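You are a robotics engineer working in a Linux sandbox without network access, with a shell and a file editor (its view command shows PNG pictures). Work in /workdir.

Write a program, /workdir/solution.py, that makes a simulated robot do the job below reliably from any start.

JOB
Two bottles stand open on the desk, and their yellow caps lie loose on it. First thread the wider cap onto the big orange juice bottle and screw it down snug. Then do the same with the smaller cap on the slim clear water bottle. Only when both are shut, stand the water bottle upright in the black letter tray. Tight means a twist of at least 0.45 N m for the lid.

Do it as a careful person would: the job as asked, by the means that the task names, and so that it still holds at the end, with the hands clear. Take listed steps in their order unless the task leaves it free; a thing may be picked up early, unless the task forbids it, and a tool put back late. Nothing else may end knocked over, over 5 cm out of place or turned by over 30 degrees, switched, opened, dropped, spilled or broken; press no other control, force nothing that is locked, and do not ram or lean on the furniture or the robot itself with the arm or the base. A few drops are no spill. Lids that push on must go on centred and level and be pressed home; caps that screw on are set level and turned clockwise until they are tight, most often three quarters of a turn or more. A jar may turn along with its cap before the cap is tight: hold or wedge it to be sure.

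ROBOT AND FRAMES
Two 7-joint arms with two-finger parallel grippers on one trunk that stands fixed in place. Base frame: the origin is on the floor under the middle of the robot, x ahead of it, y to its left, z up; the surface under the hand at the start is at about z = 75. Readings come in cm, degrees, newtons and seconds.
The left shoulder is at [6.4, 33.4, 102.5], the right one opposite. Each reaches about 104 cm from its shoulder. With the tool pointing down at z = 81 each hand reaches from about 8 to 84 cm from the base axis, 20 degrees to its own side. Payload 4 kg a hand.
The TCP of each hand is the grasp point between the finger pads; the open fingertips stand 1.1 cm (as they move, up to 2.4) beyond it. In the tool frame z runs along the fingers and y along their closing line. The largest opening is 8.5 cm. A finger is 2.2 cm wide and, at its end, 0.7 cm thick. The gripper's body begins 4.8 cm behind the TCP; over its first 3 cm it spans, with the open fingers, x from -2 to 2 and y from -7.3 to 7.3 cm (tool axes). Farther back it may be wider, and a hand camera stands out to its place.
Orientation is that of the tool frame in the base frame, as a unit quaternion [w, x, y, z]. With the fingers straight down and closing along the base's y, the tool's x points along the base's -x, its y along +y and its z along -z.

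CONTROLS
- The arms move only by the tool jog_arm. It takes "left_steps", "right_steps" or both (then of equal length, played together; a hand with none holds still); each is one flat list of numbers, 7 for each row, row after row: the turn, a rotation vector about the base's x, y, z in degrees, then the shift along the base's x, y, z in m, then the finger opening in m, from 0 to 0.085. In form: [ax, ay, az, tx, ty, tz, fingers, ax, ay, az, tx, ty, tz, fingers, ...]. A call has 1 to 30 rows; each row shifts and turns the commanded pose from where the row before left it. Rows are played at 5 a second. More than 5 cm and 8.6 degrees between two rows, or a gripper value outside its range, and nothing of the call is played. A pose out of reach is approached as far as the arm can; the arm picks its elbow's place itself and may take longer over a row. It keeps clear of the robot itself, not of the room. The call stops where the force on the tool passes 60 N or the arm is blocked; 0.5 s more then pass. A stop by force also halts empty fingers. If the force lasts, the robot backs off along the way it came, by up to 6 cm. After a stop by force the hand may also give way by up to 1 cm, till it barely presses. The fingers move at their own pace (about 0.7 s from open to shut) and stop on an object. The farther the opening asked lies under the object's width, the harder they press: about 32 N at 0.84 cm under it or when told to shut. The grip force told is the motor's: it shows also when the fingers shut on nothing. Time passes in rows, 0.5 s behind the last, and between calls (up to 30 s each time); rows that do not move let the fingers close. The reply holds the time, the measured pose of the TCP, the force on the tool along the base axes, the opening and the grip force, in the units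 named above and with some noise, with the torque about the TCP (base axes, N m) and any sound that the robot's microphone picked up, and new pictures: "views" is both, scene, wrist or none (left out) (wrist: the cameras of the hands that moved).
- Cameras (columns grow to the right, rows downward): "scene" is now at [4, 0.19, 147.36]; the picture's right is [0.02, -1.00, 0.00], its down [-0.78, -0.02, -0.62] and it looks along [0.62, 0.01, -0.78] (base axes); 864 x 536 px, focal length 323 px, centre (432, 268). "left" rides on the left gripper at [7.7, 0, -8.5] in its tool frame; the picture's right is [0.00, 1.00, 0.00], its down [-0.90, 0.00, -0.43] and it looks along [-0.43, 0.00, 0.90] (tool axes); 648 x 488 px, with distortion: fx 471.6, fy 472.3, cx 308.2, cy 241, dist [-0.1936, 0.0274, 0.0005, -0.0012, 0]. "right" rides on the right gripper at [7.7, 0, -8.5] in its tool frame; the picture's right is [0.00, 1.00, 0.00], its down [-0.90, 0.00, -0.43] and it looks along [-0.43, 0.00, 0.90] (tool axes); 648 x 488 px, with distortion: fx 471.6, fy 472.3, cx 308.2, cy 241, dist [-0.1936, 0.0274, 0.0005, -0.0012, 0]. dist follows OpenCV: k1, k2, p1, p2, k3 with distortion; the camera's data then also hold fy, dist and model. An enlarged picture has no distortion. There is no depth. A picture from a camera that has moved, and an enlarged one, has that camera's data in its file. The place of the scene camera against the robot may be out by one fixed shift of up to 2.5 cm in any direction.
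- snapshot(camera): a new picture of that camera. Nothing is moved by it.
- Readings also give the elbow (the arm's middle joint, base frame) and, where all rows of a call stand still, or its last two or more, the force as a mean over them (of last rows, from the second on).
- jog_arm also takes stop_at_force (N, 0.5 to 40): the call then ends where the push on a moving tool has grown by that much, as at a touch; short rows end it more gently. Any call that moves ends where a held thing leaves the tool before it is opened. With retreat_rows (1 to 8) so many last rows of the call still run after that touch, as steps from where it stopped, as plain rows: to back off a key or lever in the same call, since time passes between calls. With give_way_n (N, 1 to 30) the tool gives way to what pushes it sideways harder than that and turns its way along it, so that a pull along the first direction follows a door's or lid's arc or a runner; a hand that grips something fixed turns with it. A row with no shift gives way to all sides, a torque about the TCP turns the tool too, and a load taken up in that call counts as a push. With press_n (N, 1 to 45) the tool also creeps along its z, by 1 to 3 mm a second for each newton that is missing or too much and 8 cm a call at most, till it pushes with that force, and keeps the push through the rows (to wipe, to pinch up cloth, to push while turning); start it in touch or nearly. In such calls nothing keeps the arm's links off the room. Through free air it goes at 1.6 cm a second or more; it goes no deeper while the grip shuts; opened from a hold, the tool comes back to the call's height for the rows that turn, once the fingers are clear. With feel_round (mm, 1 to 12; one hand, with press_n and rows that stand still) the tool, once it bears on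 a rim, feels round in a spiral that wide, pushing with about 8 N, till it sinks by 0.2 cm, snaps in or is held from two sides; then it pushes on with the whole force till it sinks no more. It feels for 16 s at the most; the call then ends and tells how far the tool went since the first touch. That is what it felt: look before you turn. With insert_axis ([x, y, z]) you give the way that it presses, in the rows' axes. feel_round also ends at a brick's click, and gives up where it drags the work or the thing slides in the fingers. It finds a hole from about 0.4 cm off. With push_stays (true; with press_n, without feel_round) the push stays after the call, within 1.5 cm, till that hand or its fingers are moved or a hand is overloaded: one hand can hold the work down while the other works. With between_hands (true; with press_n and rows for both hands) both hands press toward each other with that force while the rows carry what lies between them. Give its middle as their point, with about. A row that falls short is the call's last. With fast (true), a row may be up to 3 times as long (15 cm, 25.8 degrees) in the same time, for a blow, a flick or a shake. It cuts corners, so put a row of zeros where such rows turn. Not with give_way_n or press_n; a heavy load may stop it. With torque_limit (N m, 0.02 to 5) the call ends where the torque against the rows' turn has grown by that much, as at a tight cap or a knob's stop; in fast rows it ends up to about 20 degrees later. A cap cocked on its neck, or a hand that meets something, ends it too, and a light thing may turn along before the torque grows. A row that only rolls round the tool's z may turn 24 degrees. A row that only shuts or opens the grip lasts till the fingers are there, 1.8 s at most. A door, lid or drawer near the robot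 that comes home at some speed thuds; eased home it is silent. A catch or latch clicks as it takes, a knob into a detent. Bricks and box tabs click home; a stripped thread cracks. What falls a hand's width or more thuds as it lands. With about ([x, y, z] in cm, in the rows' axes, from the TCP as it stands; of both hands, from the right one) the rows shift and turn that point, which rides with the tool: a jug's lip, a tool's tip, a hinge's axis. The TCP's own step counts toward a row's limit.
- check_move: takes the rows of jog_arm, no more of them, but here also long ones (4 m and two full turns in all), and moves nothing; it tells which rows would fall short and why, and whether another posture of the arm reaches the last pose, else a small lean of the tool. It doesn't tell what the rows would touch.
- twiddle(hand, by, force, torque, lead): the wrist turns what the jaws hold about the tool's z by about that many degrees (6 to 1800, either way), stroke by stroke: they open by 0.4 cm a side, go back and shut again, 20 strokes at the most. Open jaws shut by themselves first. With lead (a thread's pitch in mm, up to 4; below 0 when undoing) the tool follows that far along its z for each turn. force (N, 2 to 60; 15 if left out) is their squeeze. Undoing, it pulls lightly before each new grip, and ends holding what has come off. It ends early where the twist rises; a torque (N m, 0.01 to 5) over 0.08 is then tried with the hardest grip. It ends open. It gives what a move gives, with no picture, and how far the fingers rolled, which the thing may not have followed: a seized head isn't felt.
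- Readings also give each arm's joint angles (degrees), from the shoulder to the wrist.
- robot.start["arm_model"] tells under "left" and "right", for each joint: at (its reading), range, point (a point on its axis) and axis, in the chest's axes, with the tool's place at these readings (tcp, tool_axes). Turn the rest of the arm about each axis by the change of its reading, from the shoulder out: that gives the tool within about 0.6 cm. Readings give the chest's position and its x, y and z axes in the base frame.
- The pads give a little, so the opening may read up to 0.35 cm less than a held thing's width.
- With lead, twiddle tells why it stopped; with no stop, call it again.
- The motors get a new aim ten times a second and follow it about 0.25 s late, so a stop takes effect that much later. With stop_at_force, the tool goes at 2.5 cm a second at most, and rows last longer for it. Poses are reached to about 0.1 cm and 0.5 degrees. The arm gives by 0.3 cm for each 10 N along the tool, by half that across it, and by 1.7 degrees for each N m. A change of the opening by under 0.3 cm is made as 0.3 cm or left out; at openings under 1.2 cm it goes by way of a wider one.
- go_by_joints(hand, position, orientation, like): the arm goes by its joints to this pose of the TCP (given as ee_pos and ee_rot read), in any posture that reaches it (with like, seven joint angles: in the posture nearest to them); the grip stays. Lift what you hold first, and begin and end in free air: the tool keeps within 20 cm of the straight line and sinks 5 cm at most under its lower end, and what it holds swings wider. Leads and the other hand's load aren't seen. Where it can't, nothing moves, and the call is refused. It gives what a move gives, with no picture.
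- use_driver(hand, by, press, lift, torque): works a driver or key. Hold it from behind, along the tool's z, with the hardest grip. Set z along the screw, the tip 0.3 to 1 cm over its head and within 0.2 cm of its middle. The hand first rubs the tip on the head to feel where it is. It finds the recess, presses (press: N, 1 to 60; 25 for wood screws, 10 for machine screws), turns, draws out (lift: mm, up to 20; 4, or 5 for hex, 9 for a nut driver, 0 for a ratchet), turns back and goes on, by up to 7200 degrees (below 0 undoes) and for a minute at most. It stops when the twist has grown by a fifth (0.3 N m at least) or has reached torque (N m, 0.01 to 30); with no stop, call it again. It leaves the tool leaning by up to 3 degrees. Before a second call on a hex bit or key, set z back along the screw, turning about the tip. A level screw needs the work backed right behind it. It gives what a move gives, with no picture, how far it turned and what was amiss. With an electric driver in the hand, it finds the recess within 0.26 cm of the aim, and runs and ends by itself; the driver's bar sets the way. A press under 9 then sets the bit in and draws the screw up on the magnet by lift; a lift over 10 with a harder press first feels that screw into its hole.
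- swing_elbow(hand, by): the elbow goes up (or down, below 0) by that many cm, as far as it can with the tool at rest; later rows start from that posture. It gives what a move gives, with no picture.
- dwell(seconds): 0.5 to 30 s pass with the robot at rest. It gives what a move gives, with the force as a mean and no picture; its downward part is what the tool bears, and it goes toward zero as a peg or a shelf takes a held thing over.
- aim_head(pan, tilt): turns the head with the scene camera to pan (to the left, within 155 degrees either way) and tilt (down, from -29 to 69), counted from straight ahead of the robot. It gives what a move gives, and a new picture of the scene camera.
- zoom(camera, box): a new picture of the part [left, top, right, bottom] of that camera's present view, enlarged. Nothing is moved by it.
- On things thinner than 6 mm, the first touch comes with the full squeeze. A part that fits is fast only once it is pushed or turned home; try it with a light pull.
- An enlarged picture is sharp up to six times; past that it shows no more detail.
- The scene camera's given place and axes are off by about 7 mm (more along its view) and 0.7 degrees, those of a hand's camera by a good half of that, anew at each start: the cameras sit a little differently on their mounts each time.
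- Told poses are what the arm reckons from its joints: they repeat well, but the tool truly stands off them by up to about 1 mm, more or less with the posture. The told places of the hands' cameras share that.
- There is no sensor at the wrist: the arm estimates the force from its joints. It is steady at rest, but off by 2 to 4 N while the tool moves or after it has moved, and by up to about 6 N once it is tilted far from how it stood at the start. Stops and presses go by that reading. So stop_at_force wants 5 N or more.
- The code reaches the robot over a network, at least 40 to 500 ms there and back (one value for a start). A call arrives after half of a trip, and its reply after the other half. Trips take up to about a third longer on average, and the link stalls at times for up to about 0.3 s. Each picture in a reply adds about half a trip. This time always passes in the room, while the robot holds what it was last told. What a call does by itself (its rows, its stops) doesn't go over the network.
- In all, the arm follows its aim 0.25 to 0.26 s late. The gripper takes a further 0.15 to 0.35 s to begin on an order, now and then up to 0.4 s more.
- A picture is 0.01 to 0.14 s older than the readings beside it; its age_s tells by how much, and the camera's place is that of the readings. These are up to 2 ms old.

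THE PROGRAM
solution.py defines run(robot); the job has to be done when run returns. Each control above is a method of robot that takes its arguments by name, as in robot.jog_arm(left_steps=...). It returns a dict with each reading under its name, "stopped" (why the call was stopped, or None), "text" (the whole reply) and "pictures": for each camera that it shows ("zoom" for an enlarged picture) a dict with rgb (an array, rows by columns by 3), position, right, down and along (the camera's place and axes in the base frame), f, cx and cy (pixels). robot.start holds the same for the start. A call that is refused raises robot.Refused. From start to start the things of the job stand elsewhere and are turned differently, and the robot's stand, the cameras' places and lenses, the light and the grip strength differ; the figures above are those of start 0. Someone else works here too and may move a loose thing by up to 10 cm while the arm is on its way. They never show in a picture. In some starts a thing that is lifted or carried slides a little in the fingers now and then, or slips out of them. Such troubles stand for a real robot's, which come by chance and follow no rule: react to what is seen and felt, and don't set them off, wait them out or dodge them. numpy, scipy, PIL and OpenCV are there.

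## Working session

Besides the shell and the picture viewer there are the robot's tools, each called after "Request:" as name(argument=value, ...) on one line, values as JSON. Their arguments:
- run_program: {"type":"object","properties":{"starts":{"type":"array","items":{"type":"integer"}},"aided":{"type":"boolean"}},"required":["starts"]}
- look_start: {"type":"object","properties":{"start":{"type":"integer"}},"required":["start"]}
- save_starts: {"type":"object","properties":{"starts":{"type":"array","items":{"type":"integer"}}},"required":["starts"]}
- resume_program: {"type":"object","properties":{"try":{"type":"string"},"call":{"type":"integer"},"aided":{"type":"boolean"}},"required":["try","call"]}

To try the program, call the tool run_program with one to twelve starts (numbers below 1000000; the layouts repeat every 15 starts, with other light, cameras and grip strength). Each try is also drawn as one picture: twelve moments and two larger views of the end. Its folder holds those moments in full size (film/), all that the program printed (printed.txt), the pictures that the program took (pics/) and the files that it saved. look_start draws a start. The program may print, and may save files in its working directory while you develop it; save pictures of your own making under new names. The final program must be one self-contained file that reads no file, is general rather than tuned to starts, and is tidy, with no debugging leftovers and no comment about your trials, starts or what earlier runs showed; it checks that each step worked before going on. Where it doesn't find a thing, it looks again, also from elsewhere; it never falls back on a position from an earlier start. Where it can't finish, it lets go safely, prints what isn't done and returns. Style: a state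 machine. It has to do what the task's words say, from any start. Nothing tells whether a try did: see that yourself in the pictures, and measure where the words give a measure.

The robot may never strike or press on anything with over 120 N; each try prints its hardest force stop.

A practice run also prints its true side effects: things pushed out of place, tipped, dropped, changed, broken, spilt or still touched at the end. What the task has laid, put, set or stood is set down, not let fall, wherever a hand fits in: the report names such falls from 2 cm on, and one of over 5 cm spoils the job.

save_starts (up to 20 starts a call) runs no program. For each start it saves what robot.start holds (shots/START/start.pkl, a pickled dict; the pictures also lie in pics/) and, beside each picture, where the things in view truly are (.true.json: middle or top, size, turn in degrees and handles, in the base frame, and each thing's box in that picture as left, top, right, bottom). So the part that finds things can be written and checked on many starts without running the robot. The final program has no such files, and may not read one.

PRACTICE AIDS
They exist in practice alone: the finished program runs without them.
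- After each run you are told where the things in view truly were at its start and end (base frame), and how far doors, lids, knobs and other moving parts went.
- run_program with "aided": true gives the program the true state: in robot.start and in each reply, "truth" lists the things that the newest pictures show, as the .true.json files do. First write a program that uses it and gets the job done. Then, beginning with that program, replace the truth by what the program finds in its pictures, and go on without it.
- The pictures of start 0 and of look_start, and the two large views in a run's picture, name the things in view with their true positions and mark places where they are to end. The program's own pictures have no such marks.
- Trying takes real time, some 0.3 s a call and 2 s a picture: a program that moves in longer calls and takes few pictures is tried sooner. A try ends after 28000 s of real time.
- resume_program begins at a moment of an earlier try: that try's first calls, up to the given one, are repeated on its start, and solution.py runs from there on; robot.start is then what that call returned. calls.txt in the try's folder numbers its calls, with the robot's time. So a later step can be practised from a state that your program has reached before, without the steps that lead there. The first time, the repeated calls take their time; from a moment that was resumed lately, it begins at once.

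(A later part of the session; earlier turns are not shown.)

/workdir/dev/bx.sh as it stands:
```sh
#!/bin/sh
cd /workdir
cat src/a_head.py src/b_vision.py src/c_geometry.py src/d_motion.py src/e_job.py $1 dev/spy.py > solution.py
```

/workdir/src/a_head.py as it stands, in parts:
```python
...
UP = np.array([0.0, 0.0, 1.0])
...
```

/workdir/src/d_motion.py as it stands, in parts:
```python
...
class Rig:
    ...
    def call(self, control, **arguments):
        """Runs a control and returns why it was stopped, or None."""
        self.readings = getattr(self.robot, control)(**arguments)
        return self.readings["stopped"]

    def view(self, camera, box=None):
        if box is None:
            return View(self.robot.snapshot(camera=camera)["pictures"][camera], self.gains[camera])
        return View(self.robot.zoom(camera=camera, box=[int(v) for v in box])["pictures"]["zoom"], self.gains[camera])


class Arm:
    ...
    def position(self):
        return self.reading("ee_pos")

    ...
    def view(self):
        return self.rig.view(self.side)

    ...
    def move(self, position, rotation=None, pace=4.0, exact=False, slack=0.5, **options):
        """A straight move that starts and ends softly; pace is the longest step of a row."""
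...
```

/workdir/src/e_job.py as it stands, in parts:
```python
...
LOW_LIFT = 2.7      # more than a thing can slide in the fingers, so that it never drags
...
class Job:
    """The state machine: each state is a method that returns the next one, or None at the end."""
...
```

Request:
resume_program(try="037_start73", call=28, aided=true)

```text
start 73: the program ran to its end; ended at 75 s after 20 calls; force stops 0; side effects: none; picture: runs/038_start73/film.png
truly, at the start (base frame, cm): orange juice bottle middle [78.2, -6.3, 85.4], turned 135.0 degrees; water bottle middle [67.1, 14.3, 85.6], turned 12.0 degrees; letter tray top [37.3, 27.3, 75.4], turned -7.0 degrees; lid middle [37.0, -29.0, 75.7], turned 90.0 degrees; lid middle [35.0, -5.0, 75.6], turned 90.0 degrees; letter tray middle [37.3, 27.3, 78.2], turned -7.0 degrees
truly, at the end (base frame, cm): orange juice bottle middle [67.6, -13.1, 85.6], turned -41.0 degrees; water bottle middle [67.1, 14.3, 85.6], turned 12.0 degrees; letter tray top [37.3, 27.3, 75.4], turned -7.0 degrees; lid middle [35.0, -5.0, 75.6], turned 90.0 degrees; lid middle [37.0, -29.0, 75.7], turned 90.0 degrees
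0 58.6 [76.34 -6.57 98.86] 3.43 [  1.1  -0.  -10.8] 0 None
1 59.5 [75.5  -7.07 98.91] 3.43 [  1.   -0.  -10.7] 0 None
2 60.4 [74.62 -7.59 98.97] 3.43 [  1.1  -0.  -10.8] 0 None
3 61.5 [73.84 -8.02 98.87] 3.43 [  1.1  -0.1 -10.8] 0 None
4 62.4 [72.94 -8.51 98.95] 3.43 [  1.1   0.  -10.8] 0 None
5 63.4 [72.16 -9.03 98.9 ] 3.43 [  1.   -0.1 -10.7] 0 None
6 64.3 [71.29 -9.49 99.  ] 3.43 [  1.1  -0.  -10.8] 0 None
7 65.3 [70.45 -9.95 98.87] 3.43 [  1.   -0.1 -10.8] 0 None
8 66.2 [ 69.63 -10.45  98.92] 3.43 [  1.1  -0.1 -10.7] 0 None
9 67.1 [ 68.8  -10.94  98.92] 3.41 [  0.9  -0.1 -11.1] 1 None
10 68.2 [ 67.99 -11.44  98.89] 3.41 [  0.9  -0.1 -11.1] 1 None
11 69.2 [ 67.12 -11.92  98.84] 3.37 [  0.9   0.  -11.5] 1 None
12 70.3 [ 66.28 -12.37  98.94] 3.37 [  0.9  -0.  -11.5] 1 None
13 71.2 [ 65.42 -12.82  98.94] 3.37 [  0.9   0.  -11.5] 1 None
14 72.0 [ 64.59 -13.35  99.24] 2.75 [ -1.3  -2.6 -13.4] 15 None
15 72.6 [ 64.52 -13.36  98.89] 0.0 [  1.4   1.1 -13.4] 3 stopped in row 1 (left hand): the held thing left the tool; the commanded pose is now the measured one
```

```bash
cd /workdir && cat > dev/x_slip.py <<'E'



def run(robot):
    job = Job(robot)
    arm = job.left
    arm.opening = 0.0
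    arm.view()
    arm.move(arm.position + LOW_LIFT * UP, pace=1.0)
    arm.view()
    goal = np.array([62.0, -14.9, arm.position[2]])
    for p in np.linspace(arm.position, goal, 8)[1:]:
        try:
            arm.move(p, pace=0.8)
        except Trouble as e:
            print(e); break
        arm.view()
        t = [t for t in job.rig.readings['truth'] if t['name'].startswith('orang')]
        print(job.rig.readings['clock'], arm.position, arm.gap, t and (np.array(t[0]['centre']) - arm.position).round(1), t and t[0]['tilt'])
    job.rig.call('dwell', seconds=2)
E
dev/bx.sh dev/x_slip.py; cat dev/mont.py
```

```text
import sys
from PIL import Image, ImageDraw
out,cols,w=sys.argv[1],int(sys.argv[2]),int(sys.argv[3]); fs=sys.argv[4:]
ims=[Image.open(f).convert('RGB') for f in fs]
ims=[im.resize((w,int(im.height*w/im.width)),Image.LANCZOS) for im in ims]
h=max(im.height for im in ims); rows=(len(ims)+cols-1)//cols
o=Image.new('RGB',(cols*w,rows*h))
for j,(im,f) in enumerate(zip(ims,fs)):
    ImageDraw.Draw(im).text((3,3),'/'.join(f.split('/')[-3::2]),fill=(255,0,0)); o.paste(im,(w*(j%cols),h*(j//cols)))
o.save(out)
```

Request:
resume_program(try="037_start73", call=27, aided=true)

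```text
start 73: the program ran to its end; ended at 75 s after 18 calls; force stops 0; side effects: juice tipped; spilled 66 ml or g; juice was pushed out of place; something was spilt; picture: runs/039_start73/film.png
truly, at the start (base frame, cm): orange juice bottle middle [78.2, -6.3, 85.4], turned 135.0 degrees; water bottle middle [67.1, 14.3, 85.6], turned 12.0 degrees; letter tray top [37.3, 27.3, 75.4], turned -7.0 degrees; lid middle [37.0, -29.0, 75.7], turned 90.0 degrees; lid middle [35.0, -5.0, 75.6], turned 90.0 degrees; letter tray middle [37.3, 27.3, 78.2], turned -7.0 degrees
truly, at the end (base frame, cm): orange juice bottle middle [57.6, -25.8, 79.1], turned 154.0 degrees; water bottle middle [67.1, 14.3, 85.6], turned 12.0 degrees; letter tray top [37.3, 27.3, 75.4], turned -7.0 degrees; lid middle [35.0, -5.0, 75.6], turned 90.0 degrees; lid middle [37.0, -29.0, 75.7], turned 90.0 degrees
60.3 [74.99 -7.39 98.81] 3.43 [  1.   -0.  -10.7] 0
62.7 [72.86 -8.74 98.79] 3.43 [  1.    0.  -10.8] 0
65.1 [70.71 -9.82 98.77] 3.43 [  1.    0.  -10.8] 0
67.5 [ 68.44 -11.23  98.77] 3.43 [  1.1   0.  -10.8] 0
69.9 [ 66.39 -12.42  98.81] 3.43 [  1.    0.  -10.7] 0
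stopped in row 7 (left hand): the held thing left the tool; the commanded pose is now the measured one
```

```bash
cd /workdir && ls && wc -l src/*.py && cat dev/build.sh && cat src/a_head.py
```

```text
dev
pics
runs
shots
solution.py
src
src_v1
start0
  150 src/a_head.py
  196 src/b_vision.py
  331 src/c_geometry.py
  147 src/d_motion.py
  530 src/e_job.py
 1354 total
#!/bin/sh
cd /workdir
cat src/a_head.py src/b_vision.py src/c_geometry.py src/d_motion.py src/e_job.py > solution.py
[ "$1" = final ] || cat dev/spy.py >> solution.py
python3 -c "import ast;ast.parse(open('solution.py').read())" && wc -l solution.py
"""Cap the juice bottle, cap the water bottle, then stand the water bottle in the letter tray.

The left hand steadies a bottle by its stiff shoulder while the right hand screws the cap on.
Lengths are in cm, angles in degrees, forces in N and torques in N m, all in the base frame.
"""
import itertools
import math
from collections import Counter
from dataclasses import dataclass, replace
from enum import Enum, auto
from functools import partial

import cv2
import numpy as np
from scipy.spatial.transform import Rotation

DESK = 75.0
DESK_FRONT = 17.0
UP = np.array([0.0, 0.0, 1.0])
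SEARCH_AREA = (14.0, 90.0, -66.0, 62.0)
TRAY_HALF = np.array([12.75, 17.25])
TRAY_FLOOR = DESK + 0.4
TRAY_RIM = DESK + 6.5
PARTITION_TOP = DESK + 22.0


@dataclass(frozen=True)
class Mark:
    """The yellow upright cylinder by which a thing is found: a cap, or the ring under a bottle's thread."""
    radius: float
    low: float
    high: float
    hollow: bool = False

    def standing_on(self, height):
        return replace(self, low=height, high=height + self.high - self.low)


class Lie(Enum):
    UPRIGHT = auto()
    UPTURNED = auto()
    ON_EDGE = auto()


@dataclass(eq=False)
class Thing:
    name: str
    mark: Mark
    outline: tuple       # (heights, radii) of a solid that holds the thing at any turn
    grip_height: float   # where the fingertips take it from above
    width: float         # the opening that they read there
    xy: np.ndarray = None
    lie: Lie = Lie.UPRIGHT

    @property
    def radius(self):
        return self.outline[1][0]


@dataclass(eq=False)
class Cap(Thing):
    axis: float = 0.0          # its bearing while the cap stands on its edge
    open_side: float = None    # the bearing towards which it was last tipped onto its edge

    def open_ends(self):
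        """The bearings towards which the cap may be open while it stands on its edge."""
        return [end for end in (self.axis, self.axis + 180.0)
                if self.open_side is None or heading(end) @ heading(self.open_side) >= 0.0]


@dataclass(eq=False)
class Bottle(Thing):
    cap: Cap = None
    hold_height: float = 0.0   # height of the steadying hand
    hold_gap: tuple = ()       # openings at which that hand is on the stiff part of the shoulder
    thin_width: float = None   # the width there, if the wall is thin enough to give in a grip
    seat: float = 0.0          # height of the cap's lower edge when it rests on the thread
    firm_steps: int = 0        # how many steps a tight cap is turned on at most; the bottle may slip round in them
    soft_yaw: float = None     # the steadying hand's yaw at which the wall gave way
    capped: bool = False
    tight: bool = False

    @property
    def capped_mark(self):
        """The cap and the ring under it, as one."""
        cap = self.cap.mark.standing_on(self.seat - 0.28)
        return Mark(cap.radius + 0.05, self.seat - 0.8, cap.high)

    def gives_at(self, yaw):
        """Whether a hand at yaw would be on one of the four soft sides, at once or after slipping round a little."""
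        return self.soft_yaw is not None and (self.soft_yaw - yaw + 7.0) % 90.0 < 35.0

    def wear_cap(self):
        self.mark, self.width, self.cap.xy, self.capped = self.capped_mark, self.cap.width, None, True


def make_bottles():
    wide = Cap("wide cap", Mark(1.93, DESK, DESK + 1.45), ((DESK + 1.5,), (2.1,)), DESK + 0.25, 4.05)
    small = Cap("small cap", Mark(1.49, DESK, DESK + 1.3), ((DESK + 1.3,), (1.7,)), DESK + 0.25, 3.15)
    juice = Bottle("juice bottle", Mark(2.02, DESK + 19.1, DESK + 19.55, hollow=True),
                   ((DESK + 12.5, DESK + 18.3, DESK + 21.3), (4.9, 2.2, 2.2)), DESK + 18.8, 3.6,
                   cap=wide, hold_height=DESK + 16.0, hold_gap=(5.0, 7.8), seat=DESK + 19.97, firm_steps=4)
    water = Bottle("water bottle", Mark(1.57, DESK + 19.7, DESK + 20.15, hollow=True),
                   ((DESK + 13.5, DESK + 18.7, DESK + 21.7), (3.3, 1.7, 1.7)), DESK + 19.5, 2.64,
                   cap=small, hold_height=DESK + 17.95, hold_gap=(3.25, 4.4), thin_width=3.85, seat=DESK + 20.65,
                   firm_steps=7)
    return juice, water


class Trouble(Exception):
    """A step did not work out; the state machine lets go and takes stock again."""


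class Cramped(Trouble):
    """An arm lacked room or reach; it would lack them again while the things stand as they do."""


def at_height(xy, z):
    return np.array([xy[0], xy[1], z], float)


def heading(angle):
    return np.array([math.cos(math.radians(angle)), math.sin(math.radians(angle))])


def bearing(vector):
    return math.degrees(math.atan2(vector[1], vector[0]))


def distance(a, b):
    return float(np.linalg.norm(np.asarray(a)[:2] - np.asarray(b)[:2]))


def turned(axis, angle):
    """Rotation matrices about a base axis, for one angle or an array of them."""
    angle = np.radians(angle)
    i, j = {"x": (1, 2), "y": (2, 0), "z": (0, 1)}[axis]
    out = np.zeros(np.shape(angle) + (3, 3))
    out[..., i, i] = out[..., j, j] = np.cos(angle)
    out[..., j, i] = np.sin(angle)
    out[..., i, j] = -np.sin(angle)
    out[..., 3 - i - j, 3 - i - j] = 1.0
    return out


def attitude(yaw, pitch=90.0, roll=0.0):
    """Tool axes for fingers that point towards yaw and pitch down; at roll 0 the camera hangs below."""
    return turned("z", yaw) @ turned("y", pitch - 90.0) @ np.diag([-1.0, 1.0, -1.0]) @ turned("z", roll)
```

```bash
cd /workdir && cat src/c_geometry.py
```

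```text
# ---------------------------------------------------------------- the arms' geometry

SHOULDER = {"left": np.array([6.0, 33.0, 102.5]), "right": np.array([6.0, -33.0, 102.5])}
JOINT_SENSE = {"left": np.array([-1, 1, 1, 1, 1, 1, 1]), "right": np.array([1, 1, -1, 1, -1, 1, -1])}
JOINT_LOW = np.array([-175.0, -126.0, -175.0, 12.0, -175.0, -117.0, -175.0])
JOINT_HIGH = np.array([175.0, 126.0, 175.0, 145.0, 175.0, 117.0, 175.0])
TRUNK, UPPER_ARM, FOREARM, HAND = 9.0, 42.1, 31.4, 30.95
FLANGE = np.diag([-1.0, -1.0, 1.0])
SWIVELS = np.radians(np.arange(-75.0, 76.0, 15.0))
OPEN = 8.5
FINGER_REACH = 2.22


def euler_angles(matrix, sign):
    """z-y-z angles of rotation matrices, with the middle one of the given sign."""
    return np.degrees(np.stack([np.arctan2(sign * matrix[:, 1, 2], sign * matrix[:, 0, 2]),
                                sign * np.arccos(np.clip(matrix[:, 2, 2], -1.0, 1.0)),
                                np.arctan2(sign * matrix[:, 2, 1], -sign * matrix[:, 2, 0])], axis=1))


def postures(side, position, rotation):
    """Joint angles that give a pose: one row for each elbow swivel and branch. None if out of reach."""
    wrist = position - HAND * rotation[:, 2] - SHOULDER[side]
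    span = np.linalg.norm(wrist)
    bend = (span ** 2 - UPPER_ARM ** 2 - FOREARM ** 2) / (2.0 * UPPER_ARM * FOREARM)
    if abs(bend) > 0.999:
        return None
    along = wrist / span
    across = np.cross(along, UP) / np.linalg.norm(np.cross(along, UP))
    outward = np.outer(np.cos(SWIVELS), np.cross(across, along)) + np.outer(np.sin(SWIVELS), across)
    foot = (UPPER_ARM ** 2 - FOREARM ** 2 + span ** 2) / (2.0 * span)
    upper = (foot * along + math.sqrt(UPPER_ARM ** 2 - foot ** 2) * outward) / UPPER_ARM
    hinge = np.cross(outward, along)
    frame = np.stack([np.cross(hinge, upper), hinge, upper], axis=2)
    elbow = math.degrees(math.acos(bend))
    in_forearm = np.swapaxes(frame @ turned("y", elbow), 1, 2) @ rotation @ FLANGE
    rows = [np.column_stack([euler_angles(frame, first), np.full(len(SWIVELS), elbow), euler_angles(in_forearm, last)])
            for first in (1, -1) for last in (1, -1)]
    return np.concatenate(rows) * JOINT_SENSE[side]


def hand_spheres(gap):
    """Spheres (x, y, z, radius) in the tool frame that cover the gripper, its camera and the wrist."""
    half = gap / 2.0
    paired = [(0.0, half + 0.7, 1.0, 1.3), (0.0, half + 0.8, -1.0, 1.4), (0.0, half + 1.7, -3.0, 2.0),
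              (0.0, 5.2, -5.5, 2.2), (0.0, 5.2, -7.5, 2.2), (5.7, 2.5, -15.5, 2.5)]
    single = [(0.0, 0.0, -7.5, 2.8), (-4.2, 0.0, -9.4, 2.1), (-4.2, 0.0, -11.2, 2.1), (8.0, 0.0, -10.2, 2.4),
              (0.0, 0.0, -12.0, 4.0), (0.0, 0.0, -15.0, 4.0), (0.0, 0.0, -18.0, 4.3), (0.0, 0.0, -22.0, 5.0),
              (0.0, 0.0, -26.0, 5.5), (0.0, 0.0, -31.0, 6.5)]
    return np.array(paired + [(x, -y, z, r) for x, y, z, r in paired] + single)


def skeleton(side, joints):
    """Elbow, wrist and tool axes for rows of joint angles."""
    q = np.atleast_2d(joints) * JOINT_SENSE[side]
    upper = turned("z", q[:, 0]) @ turned("y", q[:, 1]) @ turned("z", q[:, 2])
    fore = upper @ turned("y", q[:, 3])
    elbow = SHOULDER[side] + UPPER_ARM * upper[:, :, 2]
    rotation = fore @ turned("z", q[:, 4]) @ turned("y", q[:, 5]) @ turned("z", q[:, 6]) @ FLANGE
    return elbow, elbow + FOREARM * fore[:, :, 2], rotation


def body(side, joints, gap):
    """Centres and radii of spheres that cover an arm, for rows of joint angles."""
    elbow, wrist, rotation = skeleton(side, joints)
    hand = hand_spheres(gap)
    centres = [wrist[:, None] + (hand[:, :3] + HAND * UP) @ np.swapaxes(rotation, 1, 2)]
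    for start, end, shares in ((elbow, wrist, (0.0, 0.25, 0.5, 0.75)), (SHOULDER[side], elbow, (0.45, 0.65, 0.85))):
        centres += [(start + share * (end - start))[:, None] for share in shares]
    return np.concatenate(centres, axis=1), np.concatenate([hand[:, 3], np.full(7, 7.5)])


class Desk:
    """What is known to stand on the desk."""

    def __init__(self, things):
        self.things = things
        self.tray_xy, self.tray_yaw = None, 0.0

    def standing(self, but=()):
        return [thing for thing in self.things if thing.xy is not None and thing not in but]

    def outside_tray(self, points):
        """Level distance of points from the tray's walls; below 0 inside them."""
        if self.tray_xy is None:
            return np.full(np.shape(points)[:-1], 50.0)
        beyond = np.abs((points[..., :2] - self.tray_xy) @ turned("z", self.tray_yaw)[:2, :2]) - TRAY_HALF
        return np.linalg.norm(np.maximum(beyond, 0.0), axis=-1) + np.minimum(beyond.max(axis=-1), 0.0)

    def clearance(self, centres, radii, but=()):
        """Least room between each row of spheres and the things, the tray and the partition."""
        x, y, z = np.moveaxis(centres, -1, 0)
        partition = max([84.0] + [thing.xy[0] + thing.radius + 3.0 for thing in self.standing()])
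        rooms = [np.hypot(np.maximum(partition - x, 0.0), np.maximum(z - PARTITION_TOP, 0.0)),
                 np.hypot(np.maximum(self.outside_tray(centres), 0.0), np.maximum(z - TRAY_RIM, 0.0))]
        for thing in self.standing(but):
            heights, widths = thing.outline
            aside = np.hypot(x - thing.xy[0], y - thing.xy[1]) - np.interp(z - 0.4 * radii, heights, widths)
            rooms.append(np.hypot(np.maximum(aside, 0.0), np.maximum(z - heights[-1], 0.0)))
        return (np.min(rooms, axis=0) - radii).min(axis=-1)

    def floor_room(self, points, thing, tray=True):
        """Level room that thing would have round it, standing at each of points."""
        rooms = [np.linalg.norm(points - other.xy, axis=-1) - other.radius for other in self.standing([thing])]
        rooms.append(self.outside_tray(points) - 1.0 if tray else np.full(np.shape(points)[:-1], 50.0))
        return np.min(rooms, axis=0) - thing.radius

    def route(self, thing, goal, tray=True):
        """Corners of a way along which thing passes its neighbours, or None."""
        needed = min(2.5, self.floor_room(thing.xy, thing, tray) - 0.1, self.floor_room(goal, thing, tray) - 0.1)
        detours = [[thing.xy + reach * heading(angle)] for reach in (6, 12, 18, 24) for angle in range(0, 360, 20)]
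        ways = [[thing.xy] + via + [goal] for via in [[]] + detours if all(28.0 < p[0] < 78.0 for p in via)]
        for way in sorted(ways, key=lambda corners: sum(map(distance, corners, corners[1:]))):
            points = np.concatenate([np.linspace(a, b, 30) for a, b in zip(way, way[1:])])
            if self.floor_room(points, thing, tray).min() >= needed:
                return way
        return None


def room_between(first, second):
    """Least room between each row of the spheres first and all the spheres second."""
    gaps = np.linalg.norm(first[0][:, :, None] - second[0].reshape(-1, 3), axis=-1)
    return (gaps - first[1][:, None] - np.resize(second[1], gaps.shape[-1])).min(axis=(1, 2))


def fit(desk, side, poses, gap, but=(), others=None, rolling=False):
    """The postures in which an arm can pass through poses, best first, as (merit, joint angles at each pose).

    With rolling, the last joint is left out of account: the hand finds its own way round.
    """
    chain = [postures(side, *pose) for pose in poses]
    if any(rows is None for rows in chain):
        return []
    chain = np.stack(chain, axis=1)
    checked = chain * np.append(np.ones(6), not rolling)
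    slack = np.minimum(checked - JOINT_LOW, JOINT_HIGH - checked).min(axis=(1, 2))
    smooth = np.abs(np.diff(checked, axis=1)).max(axis=(1, 2), initial=0.0) < 45.0
    usable = np.flatnonzero((slack > 6.0) & smooth)
    if not len(usable):
        return []
    spheres = body(side, chain[usable].reshape(-1, 7), gap)
    to_trunk = (np.linalg.norm(spheres[0][..., :2], axis=-1) - TRUNK - spheres[1]).min(axis=-1)
    room = np.minimum(desk.clearance(*spheres, but), to_trunk)
    if others is not None:
        room = np.minimum(room, room_between(spheres, others))
    room = room.reshape(len(usable), -1).min(axis=1)
    swivel = np.abs(np.degrees(SWIVELS))[usable % len(SWIVELS)]
    wrist_bend = np.abs(chain[usable, :, 5]).min(axis=1)
    merit = (6.0 * np.minimum(room, 4.0) + 0.6 * np.minimum(slack[usable], 25.0) - 0.12 * swivel
             + 0.3 * np.minimum(wrist_bend, 40.0) - 0.04 * np.abs(chain[usable, 0, :5]).sum(axis=1))
    return [(merit[i], chain[usable[i]]) for i in np.argsort(-merit) if room[i] >= 1.0]


# ---------------------------------------------------------------- planning

TRAVEL_HEIGHT = DESK + 36.0
PASSING_HEIGHT = DESK + 28.5
HOLD_PITCH = 12.0
TUMBLE = {Lie.UPTURNED: 90.0, Lie.ON_EDGE: 45.0}   # how far a cap is tipped; from its edge it falls the rest


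@dataclass
class Plan:
    """A way for one arm: it starts in free air at pose, in the posture joints[0]."""
    merit: float
    side: str
    pose: tuple
    joints: np.ndarray
    yaw: float = 0.0


def best_first(plans):
    return sorted(plans, key=lambda plan: -plan.merit)


def plans_through(desk, side, poses, gap, yaw=0.0, bonus=0.0, **limits):
    return [Plan(merit + bonus, side, poses[0], joints, yaw) for merit, joints in fit(desk, side, poses, gap, **limits)]


def along(corners, rotation):
    """Poses every few centimetres along straight lines between corners."""
    legs = [np.linspace(a, b, 2 + int(np.linalg.norm(b - a) / 7.0))[1:] for a, b in zip(corners, corners[1:])]
    return [(point, rotation) for point in np.concatenate([corners[:1]] + legs)]


def hover(side, xy, rotation, height=TRAVEL_HEIGHT):
    """A place in free air over xy, drawn towards the shoulder as far as the arm's reach needs."""
    point = at_height(xy, height)
    wrist = point - HAND * rotation[:, 2] - SHOULDER[side]
    excess = np.hypot(*wrist[:2]) - math.sqrt(69.0 ** 2 - wrist[2] ** 2)
    point[:2] -= max(excess, 0.0) * heading(bearing(wrist))
    return point


def grip_point(thing, xy, rotation):
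    """Where the TCP stands when the fingertips take thing at xy from above."""
    fingers = rotation[:, 2]
    return at_height(xy, thing.grip_height + 0.7 + 0.9 * np.hypot(*fingers[:2])) - (FINGER_REACH - 0.7) * fingers


def opening_for(thing):
    return OPEN if isinstance(thing, Bottle) else thing.width + 2.2


def park_plans(desk, side):
    outward = math.copysign(1.0, SHOULDER[side][1])
    pose = (np.array([30.0, 58.0 * outward, TRAVEL_HEIGHT + 5.0]), attitude(45.0 * outward))
    return plans_through(desk, side, [pose], OPEN)


def look_plans(desk, side, xy, height=TRAVEL_HEIGHT):
    """Ways to show the hand's camera the place xy from above."""
    pitch, back = (90.0, 4.0) if distance(xy, SHOULDER[side]) < 60.0 else (65.0, 10.0)
    plans = []
    for turn in (-35.0, 35.0):
        yaw = bearing(xy - SHOULDER[side][:2]) + turn
        rotation = attitude(yaw, pitch)
        plans += plans_through(desk, side, [(hover(side, xy - back * heading(yaw), rotation, height), rotation)], OPEN)
    return best_first(plans)


def coming_down(side, point, rotation):
    """Corners of the way from free air down to point."""
    return [hover(side, point, rotation), at_height(point, PASSING_HEIGHT), point]


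def grip_yaws(thing, facing):
    """The ways that the fingers may point when they take thing: a cap on its edge only along its axis."""
    if thing.lie is Lie.ON_EDGE:
        return [thing.axis, thing.axis + 180.0]
    return facing + np.arange(-150.0, 181.0, 30.0)


def carry_plans(desk, thing, way, lift):
    """Ways for either hand to take thing from above and carry it, raised by lift, along the corners of way."""
    plans = []
    pitches = (90.0, 65.0, 45.0) if isinstance(thing, Bottle) else (90.0, 72.0, 55.0, 108.0, 125.0)
    for side, pitch in itertools.product(SHOULDER, pitches):
        facing = bearing(way[0] - SHOULDER[side][:2])
        for yaw in grip_yaws(thing, facing):
            rotation, turn = attitude(yaw, pitch), abs((yaw - facing + 180.0) % 360.0 - 180.0)
            points = [grip_point(thing, xy, rotation) for xy in way]
            corners = (coming_down(side, points[0], rotation) + [point + lift * UP for point in points]
                       + coming_down(side, points[-1], rotation)[::-1])
            if turn < 91.0 or distance(corners[0], points[0]) < 3.0:
                plans += plans_through(desk, side, along(corners, rotation), opening_for(thing), but=[thing],
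                                       bonus=-0.15 * abs(pitch - 90.0) - 0.03 * turn)[:3]
    return best_first(plans)


def tumble_plans(desk, cap, xy):
    """Ways for either hand to take cap at xy and to tip it towards the plan's yaw, about the fingers' closing line."""
    yaws, pitches = (cap.open_ends(), (45.0, 67.0, 90.0)) if cap.lie is Lie.ON_EDGE else (range(0, 360, 20), (45.0,))
    plans = []
    for side, yaw, pitch, roll in itertools.product(SHOULDER, yaws, pitches, (0.0, 180.0)):
        rotations = [attitude(yaw, pitch + tipped, roll) for tipped in np.linspace(0.0, TUMBLE[cap.lie], 6)]
        tipping = [(grip_point(cap, xy, rotation), rotation) for rotation in rotations]
        down, up = (along(coming_down(side, *pose), pose[1]) for pose in (tipping[0], tipping[-1]))
        plans += plans_through(desk, side, down + tipping + up[::-1], opening_for(cap), yaw, but=[cap])[:2]
    return best_first(plans)


def hold_way(bottle, xy, yaw):
    """The steadying hand's way in: from free air to behind the neck, round the neck, down to the shoulder."""
    ahead = heading(yaw)
    return [at_height(xy - 17.0 * ahead, TRAVEL_HEIGHT - 2.0), at_height(xy - 7.0 * ahead, bottle.hold_height + 5.5),
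            at_height(xy, bottle.hold_height + 2.5), at_height(xy, bottle.hold_height)]


def hold_plans(desk, bottle, xy):
    plans = []
    for yaw in itertools.filterfalse(bottle.gives_at, range(-180, 180, 12)):
        poses = along(hold_way(bottle, xy, yaw), attitude(yaw, HOLD_PITCH))
        plans += plans_through(desk, "left", poses, OPEN, yaw, but=[bottle])[:2]
    return best_first(plans)


def holder_spheres(joints):
    """The steadying arm without its fingers, which are meant to be close to the other hand."""
    centres, radii = body("left", joints, OPEN)
    apart = np.append(hand_spheres(OPEN)[:, 2] < -8.0, np.full(7, True))
    return centres[:, apart], radii[apart]


def rolled(position, yaw):
    return [(position, attitude(yaw + turn)) for turn in range(0, 360, 60)]


def capper_plans(desk, bottle, xy, holder):
    """Ways for the right hand to come over the neck and to turn there, with the other arm's spheres at holder."""
    yaw = bearing(xy - SHOULDER["right"][:2]) + 90.0
    rotation = attitude(yaw)
    poses = ([(hover("right", xy, rotation), rotation), (at_height(xy, PASSING_HEIGHT), rotation)]
             + rolled(at_height(xy, bottle.seat + 2.2), yaw))
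    return plans_through(desk, "right", poses, bottle.cap.width, but=[bottle], others=holder, rolling=True)


def pick_yaws(desk, cap, cap_xy, neck_xy, holder):
    """Turns of the upright right hand, best first, at which it can fetch cap from cap_xy past the other arm."""
    over = at_height(cap_xy, PASSING_HEIGHT)
    limits = dict(but=[cap], others=holder, rolling=True)
    if not fit(desk, "right", rolled(over, 0.0), OPEN, **limits):
        return []
    found = []
    for yaw in range(0, 360, 20):
        rotation = attitude(yaw)
        corners = [at_height(neck_xy, PASSING_HEIGHT), over, grip_point(cap, cap_xy, rotation)]
        found += [(merit - 0.03 * abs(joints[-1, 6]), yaw) for merit, joints in
                  fit(desk, "right", along(corners, rotation), opening_for(cap), **limits)[:1]]
    return [yaw for _, yaw in sorted(found, reverse=True)]


def stances(desk, bottle, xy):
    """The best few ways to steady bottle at xy that leave the right hand room to screw."""
    if postures("right", at_height(xy, PASSING_HEIGHT + 1.0), attitude(0.0)) is None:
        return []
    found = []
    for plan in hold_plans(desk, bottle, xy)[:10]:
        cappers = capper_plans(desk, bottle, xy, holder_spheres(plan.joints[-1]))
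        if cappers:
            plan.merit += cappers[0].merit
            found.append(plan)
    return best_first(found)


def free_spots(desk, thing, room):
    """Places well inside the desk where thing would have room round it, nearest first."""
    grid = np.stack(np.meshgrid(np.arange(36.0, 69.0, 3.0), np.arange(-48.0, 25.0, 3.0)), axis=-1).reshape(-1, 2)
    return sorted(grid[desk.floor_room(grid, thing) > room], key=lambda xy: distance(xy, thing.xy))
```

```bash
cd /workdir && cat src/d_motion.py
```

```text
# ---------------------------------------------------------------- moving

STILL = np.zeros(3)
MOST_ROWS = 28


class Rig:
    """The robot with its latest readings."""

    def __init__(self, robot):
        self.robot, self.readings = robot, robot.start
        self.gains = {name: white_balance(picture["rgb"]) for name, picture in robot.start["pictures"].items()}

    def call(self, control, **arguments):
        """Runs a control and returns why it was stopped, or None."""
        self.readings = getattr(self.robot, control)(**arguments)
        return self.readings["stopped"]

    def view(self, camera, box=None):
        if box is None:
            return View(self.robot.snapshot(camera=camera)["pictures"][camera], self.gains[camera])
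        return View(self.robot.zoom(camera=camera, box=[int(v) for v in box])["pictures"]["zoom"], self.gains[camera])


class Arm:
    def __init__(self, rig, side):
        self.rig, self.side = rig, side
        self.opening = OPEN
        self.load = None       # the thing that it carries
        self.way_out = []      # steps that undo what it is in the middle of, last first
        self.parked = False

    def reading(self, name):
        return np.array(self.rig.readings[f"{self.side}_{name}"], float)

    @property
    def position(self):
        return self.reading("ee_pos")

    @property
    def rotation(self):
        return Rotation.from_quat(np.roll(self.reading("ee_rot"), -1)).as_matrix()

    @property
    def yaw(self):
        return bearing(self.rotation[:, 1]) - 90.0

    @property
    def gap(self):
        return float(self.reading("finger_gap"))

    @property
    def joints(self):
        return self.reading("joint angles")

    @property
    def twist(self):
        return self.reading("wrist_torque")[2]

    def holds(self, thing):
        return self.opening == 0.0 and abs(self.gap - thing.width) < 0.45

    def view(self):
        return self.rig.view(self.side)

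    def play(self, steps, **options):
        """Jogs by rows of (turn, shift) and returns why the call was stopped, or None."""
        rows = [[*turn, *(shift / 100.0), self.opening / 100.0] for turn, shift in steps]
        return self.rig.call("jog_arm", **{f"{self.side}_steps": np.ravel(rows).tolist()}, **options)

    def rest(self, rows, **options):
        return self.play([(STILL, STILL)] * rows, **options)

    def set_opening(self, opening):
        self.opening, self.load = opening, None
        self.rest(3)

    def move(self, position, rotation=None, pace=4.0, exact=False, slack=0.5, **options):
        """A straight move that starts and ends softly; pace is the longest step of a row."""
        for _ in range(2):
            shift = position - self.position
            turn = STILL if rotation is None else Rotation.from_matrix(rotation @ self.rotation.T).as_rotvec(degrees=True)
            if np.linalg.norm(shift) < (0.08 if exact else 0.3) and np.linalg.norm(turn) < (0.5 if exact else 1.0):
                return
            rows = 1.5 * max(np.linalg.norm(shift) / pace, np.linalg.norm(turn) / 8.0)
            legs = 1 + int(rows / MOST_ROWS)
            ramp = np.linspace(0.0, 1.0, 2 + int(rows / legs))
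            shares = np.diff(ramp * ramp * (3.0 - 2.0 * ramp)) / legs
            for _ in range(legs):
                stopped = self.play([(part * turn, part * shift) for part in shares] + [(STILL, STILL)] * 2, **options)
                if stopped:
                    raise Trouble(stopped)
        if np.linalg.norm(position - self.position) > slack:
            raise Cramped(f"the {self.side} hand falls short of {position.round(1)}")

    def go_in(self, position, rotation=None, pace=2.5, exact=False):
        """Moves on, noting the way back."""
        self.way_out.append(partial(self.move, self.position, pace=pace, slack=2.0))
        self.move(position, rotation, pace, exact)

    def back_out(self):
        """Goes back the way it came and then up into free air."""
        while self.way_out:
            self.way_out.pop()()
        if self.position[2] < PASSING_HEIGHT - 1.0:
            self.move(at_height(self.position, PASSING_HEIGHT), slack=2.0)
        if self.position[2] < TRAVEL_HEIGHT - 3.0:
            self.move(hover(self.side, self.position, self.rotation), slack=8.0)

    def lower(self, height, force=7.0):
        """Goes down slowly to height at most; True if it met something on the way."""
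        depth = self.position[2] - height
        rows = min(MOST_ROWS, 1 + int(abs(depth) / 0.25))
        return bool(self.play([(STILL, -depth / rows * UP)] * rows + [(STILL, STILL)] * 2, stop_at_force=force))

    def roll(self, angle):
        """Turns the upright hand about its own axis, anticlockwise from above."""
        rows = 1 + int(abs(angle) / 20.0)
        stopped = self.play([(-self.rotation[:, 2] * angle / rows, STILL)] * rows + [(STILL, STILL)] * 2)
        if stopped:
            raise Trouble(stopped)

    def nudge(self, **options):
        """Turns the upright hand clockwise by three degrees and returns the twist on it."""
        self.play([(-UP, STILL)] * 3 + [(STILL, STILL)] * 2, **options)
        return self.twist

    def roll_to(self, yaw):
        """Turns the upright hand to yaw, the way round that its last joint allows."""
        last = -JOINT_SENSE[self.side][6] * self.joints[6]
        self.roll((last + yaw - self.yaw + 180.0) % 360.0 - 180.0 - last)

    def wind_to(self, angle):
        """Turns the upright hand till its last joint reads about angle."""
        if abs(angle - self.joints[6]) > 15.0:
            self.roll(-JOINT_SENSE[self.side][6] * (angle - self.joints[6]))

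    def travel(self, plan):
        position, rotation = plan.pose
        orientation = np.roll(Rotation.from_matrix(rotation).as_quat(), 1)
        stopped = self.rig.call("go_by_joints", hand=self.side, position=position.tolist(),
                                orientation=orientation.tolist(), like=plan.joints[0].tolist())
        self.parked = False
        if stopped:
            raise Trouble(stopped)
```

```bash
cd /workdir && sed -n 1,270p src/e_job.py
```

```text
# ---------------------------------------------------------------- the job

CAP_GRIP = 2.47     # height of the TCP over the lower edge of a cap that it holds
TIGHT = 0.5         # the twist asked for, with a margin for the reading
SNUG = 0.7          # the twist at which there is no need to go on
WARY = 15.0         # the push at which a hand stops that comes down between things
LOW_LIFT = 2.7      # more than a thing can slide in the fingers, so that it never drags
SAFE_DENT = 0.4     # how far a thin wall may be pressed in
DENT_FORCE = 16.0   # the least grip that may press it in so far
MOST_SETBACKS = 5   # for each state
MOST_STATES = 150
SWEEP = ((40.0, -30.0), (68.0, -30.0), (68.0, 0.0), (40.0, 0.0),
         (40.0, 30.0), (68.0, 30.0), (40.0, -52.0), (68.0, -52.0))


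class Job:
    """The state machine: each state is a method that returns the next one, or None at the end."""

    def __init__(self, robot):
        self.rig = Rig(robot)
        self.arms = {side: Arm(self.rig, side) for side in SHOULDER}
        self.left, self.right = self.arms["left"], self.arms["right"]
        self.juice, self.water = make_bottles()
        self.desk = Desk([self.juice, self.water, self.juice.cap, self.water.cap])
        self.bottle = self.juice      # the one in work
        self.stance = []              # ways for the left hand to steady it
        self.juice_home = None        # where the juice belongs while it stands elsewhere
        self.unloaded_force = None    # what the left hand read before it bore down
        self.cap_as_taken = None      # how the cap lay in the fingers when they shut on it
        self.cramped = False          # whether the last setback was for want of room

    def run(self):
        state, setbacks = self.survey, Counter()
        for count in itertools.count():
            if state is None:
                return
            try:
                state = state() if count < MOST_STATES else self.give_up()
            except (Trouble, self.rig.robot.Refused) as trouble:
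                print(f"{state.__name__}: {trouble}")
                setbacks[state.__name__] += 1
                self.cramped = isinstance(trouble, Cramped)
                state = self.recover if max(setbacks.values()) < MOST_SETBACKS else self.give_up

    # -- getting about

    def launch(self, plans):
        """Takes an arm to the start of the best of plans that it has a clear swing to."""
        for last_try in (False, True):
            for plan in sorted(plans[:40], key=self.effort):
                arm = self.arms[plan.side]
                other = self.right if arm is self.left else self.left
                swing = body(arm.side, np.linspace(arm.joints, plan.joints[0], 16)[1:], OPEN)
                room = self.desk.clearance(*swing)
                if (room.min() > min(2.5, room[-1] - 0.1)
                        and room_between(swing, body(other.side, other.joints, OPEN)).min() > 0.0):
                    try:
                        arm.travel(plan)
                    except self.rig.robot.Refused:
                        continue
                    return arm, plan
            if plans and not last_try:
                arm = self.arms[plans[0].side]
                arm.move(hover(arm.side, arm.position, arm.rotation, TRAVEL_HEIGHT + 10.0), slack=10.0)
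        raise Cramped("no clear way for the arm")

    def effort(self, plan):
        return 0.04 * np.abs(plan.joints[0] - self.arms[plan.side].joints).sum() - plan.merit

    def park(self, *arms):
        for arm in arms:
            if not arm.parked:
                self.launch(park_plans(self.desk, arm.side))
                arm.parked = True

    def start(self, plans):
        """Clears the other arm away, then launches one of plans."""
        if not plans:
            raise Cramped("out of reach")
        side = plans[0].side
        self.park(*[arm for arm in self.arms.values() if arm.side != side])
        return self.launch([plan for plan in plans if plan.side == side])

    # -- looking

    def sought(self):
        return [self.juice, self.water] + [bottle.cap for bottle in (self.juice, self.water) if not bottle.capped]

    def locate_tray(self):
        """Finds the tray with the head's camera, turning the head if it has to; returns the last view."""
        for pan in (None, 25.0, -25.0, 0.0):
            if pan is not None:
                self.rig.call("aim_head", pan=pan, tilt=52.0)
            view = self.rig.view("scene")
            tray = view.find_tray()
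            if tray:
                self.desk.tray_xy, self.desk.tray_yaw = tray
                break
        return view

    def scan(self):
        """Rough places of the tray and of all things, from the head's camera."""
        whole = self.locate_tray()
        tiles = []
        for x, y in itertools.product((36.0, 66.0), (-35.0, -3.0, 29.0)):
            column, row = whole.project(np.array([[x, y, DESK + 10.0]]))[0]
            half = np.array([1.0, 0.62]) * (150.0 if x < 50.0 else 115.0)
            middle = np.clip([column, row], half, np.array([whole.width, whole.height]) - half)
            tiles.append(self.rig.view("scene", np.concatenate([middle - half, middle + half])))
        for thing in self.sought():
            sightings = [sighting for sighting in (tile.find(thing.mark) for tile in tiles)
                         if sighting and sighting.xy[0] > DESK_FRONT + thing.radius]
            if sightings:
                thing.xy = max(sightings, key=lambda sighting: sighting.support).xy

    def look_at(self, xy, unsure, height=TRAVEL_HEIGHT):
        """Looks down at xy with a hand's camera and strikes what it shows well off the list unsure."""
        sides = ("right", "left") if xy[1] < 18.0 else ("left", "right")
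        arm, _ = self.start(look_plans(self.desk, sides[0], xy, height) or look_plans(self.desk, sides[1], xy, height))
        view = arm.view()
        bottle = self.bottle
        if (not bottle.capped and bottle.xy is xy and not view.find(bottle.mark, near=xy)
                and view.find(bottle.capped_mark, near=xy, within=4.0)):
            bottle.wear_cap()
            unsure[:] = [thing for thing in unsure if thing is not bottle.cap]
        for thing in list(unsure):
            sighting = view.find(thing.mark) or isinstance(thing, Cap) and view.find_on_edge(thing.mark)
            if sighting:
                thing.xy = sighting.xy
                if distance(view.origin, thing.xy) < 20.0 or distance(xy, thing.xy) < 4.0:
                    unsure.remove(thing)
                    if isinstance(thing, Cap):
                        thing.lie, thing.axis = view.lie(thing.mark, sighting), sighting.axis

    def sight(self, view, thing, tolerance):
        """Where view shows thing, which has to be about where it was."""
        sighting = (view.find_on_edge if thing.lie is Lie.ON_EDGE else view.find)(thing.mark, near=thing.xy)
        if sighting is None:
            raise Trouble(f"the {thing.name} isn't to be seen")
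        if distance(sighting.xy, thing.xy) > tolerance:
            thing.xy = sighting.xy
            raise Trouble(f"the {thing.name} has moved")
        return sighting.xy

    def pinpoint(self, thing, tolerance):
        """Measures thing from over it, from two opposite sides, so that the camera's own errors cancel."""
        hand = self.right
        for _ in range(2):
            if np.linalg.norm(hand.position - at_height(thing.xy, PASSING_HEIGHT)) > 1.0:
                hand.move(at_height(thing.xy, PASSING_HEIGHT), attitude(hand.yaw))
            if abs(hand.joints[6]) < 30.0:
                hand.wind_to(math.copysign(70.0, hand.joints[6]))
            first = self.sight(hand.view(), thing, tolerance)
            hand.roll(math.copysign(180.0, -hand.joints[6]))
            second = self.sight(hand.view(), thing, tolerance)
            if distance(first, second) > 2.5:
                raise Trouble(f"the {thing.name} has moved")
            thing.xy = (first + second) / 2.0
            if distance(thing.xy, hand.position) < 1.5:
                return

    def cap_in_hand(self):
        """The level distance and the height of the held cap from the camera, as they seem."""
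        hand, cap = self.right, self.bottle.cap
        view, mark = hand.view(), cap.mark.standing_on(hand.position[2] - CAP_GRIP)
        sighting = view.measure(mark, hand.position[:2])
        if not hand.holds(cap) or sighting.support < 0.4:
            raise Trouble(f"the {cap.name} doesn't sit well in the fingers")
        line = (at_height(sighting.xy, (mark.low + mark.high) / 2.0) - view.origin) @ hand.rotation
        return np.hypot(*line[:2]), line[2]

    def slide_of_cap(self):
        """How far the cap has slid up between the fingers since they took it."""
        (aside_then, depth_then), (aside, depth) = self.cap_as_taken, self.cap_in_hand()
        slide = depth_then - depth * aside_then / aside
        if abs(slide) > 0.8:
            raise Trouble(f"the {self.bottle.cap.name} has slid too far in the fingers")
        return slide

    # -- handling

    def grasp(self, arm, thing, point):
        """Comes down on thing from a little over point and shuts the fingers."""
        arm.move(at_height(point, arm.position[2]), exact=True)
        if arm.lower(point[2], force=9.0) and arm.position[2] > point[2] + 0.3:
            raise Trouble(f"the fingers met something over the {thing.name}")
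        arm.set_opening(0.0)
        if not arm.holds(thing):
            raise Trouble(f"the fingers missed the {thing.name}")

    def take(self, arm, thing, point):
        self.grasp(arm, thing, point)
        arm.load, arm.way_out = thing, [partial(self.set_down, arm, thing, point[2], leeway=math.inf)]

    def set_down(self, arm, thing, height, leeway=2.0):
        """Lowers thing till it stands, which it should do with the TCP at about height, and lets go of it."""
        if arm.position[2] > height + 4.5:
            arm.move(at_height(arm.position, height + 3.0), pace=2.0)
        arm.lower(height - 1.0)
        if arm.position[2] > height + 0.4:
            arm.lower(height - 1.0)
        if arm.position[2] > height + leeway:
            raise Trouble(f"something is under the {thing.name}")
        arm.way_out = []
        arm.set_opening(opening_for(thing))

    def pick_up(self, arm, thing, rotation):
        """Comes down on thing, looking again on the way, and lifts it a little; returns where the TCP took it."""
        arm.set_opening(opening_for(thing))
        arm.move(at_height(grip_point(thing, thing.xy, rotation), PASSING_HEIGHT))
        for height, tolerance in ((7.0, 2.0), (3.5, 1.0)):
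            arm.move(grip_point(thing, thing.xy, rotation) + height * UP, stop_at_force=WARY)
            thing.xy = self.sight(arm.view(), thing, tolerance)
        point = grip_point(thing, thing.xy, rotation)
        self.take(arm, thing, point)
        arm.move(point + LOW_LIFT * UP, pace=1.0)
        return point

    def carry(self, thing, goal, lift, floor=DESK):
        """Takes thing from above and sets it down at goal."""
        way = self.desk.route(thing, goal, tray=floor == DESK)
        arm, plan = self.start(carry_plans(self.desk, thing, way, lift) if way else [])
        rotation = plan.pose[1]
        point = self.pick_up(arm, thing, rotation)
        for corner in [thing.xy] + way[1:]:
            arm.go_in(grip_point(thing, corner, rotation) + lift * UP, pace=1.8)
        arm.way_out.append(partial(arm.move, arm.position, pace=1.0))
        self.set_down(arm, thing, point[2] + floor - DESK)
        thing.xy = goal
        self.free_hands()

    def move_aside(self, bottle, away_from, by):
        """Stands bottle at a free place where both hands can work on it, at least so far away from a place."""
        for spot in free_spots(self.desk, bottle, 7.0):
            if (distance(spot, away_from) < by or distance(spot, SHOULDER["right"]) > 60.0
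                    or not (bottle.tight or stances(self.desk, bottle, spot))):
                continue
            way = self.desk.route(bottle, spot)
            if way and carry_plans(self.desk, bottle, way, LOW_LIFT):
                if bottle is self.juice and self.juice_home is None:
                    self.juice_home = bottle.xy
                self.carry(bottle, spot, LOW_LIFT)
                return
        raise Trouble(f"no place to work on the {bottle.name}")

    def grip_shoulder(self):
        """Shuts the steadying hand. On a thin wall it feels how stiff its drive is and asks for no more than is safe."""
        holder, opening = self.left, 0.0
        if self.bottle.thin_width:
            holder.set_opening(self.bottle.thin_width - SAFE_DENT)
            give = (holder.gap - holder.opening) / max(float(holder.reading("grasp_force")), 1.0)
            opening = holder.opening - float(np.clip(DENT_FORCE * give, 0.31, 0.6))
        holder.set_opening(opening)

    def bear_down(self, force):
        """The steadying hand presses its bottle onto the desk, which then helps to stop it from turning."""
        self.unloaded_force = self.left.reading("wrist_force")[2]
        self.left.rest(12, press_n=float(self.unloaded_force + force), insert_axis=[0, 0, -1], push_stays=True)

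    def take_new_grip(self):
        """Opens round the cap on the neck, winds the wrist back and takes the cap again.

        Returns the twist that the hand read while it turned on nothing: that bias changes with the posture.
        """
        bottle, hand = self.bottle, self.right
        hand.set_opening(bottle.cap.width + 1.2)
        hand.wind_to(130.0)
        hand.move(at_height(bottle.xy, bottle.seat + CAP_GRIP - 0.1), attitude(hand.yaw), exact=True)
        idle = np.mean([hand.nudge() for _ in range(3)])
        hand.set_opening(0.0)
```

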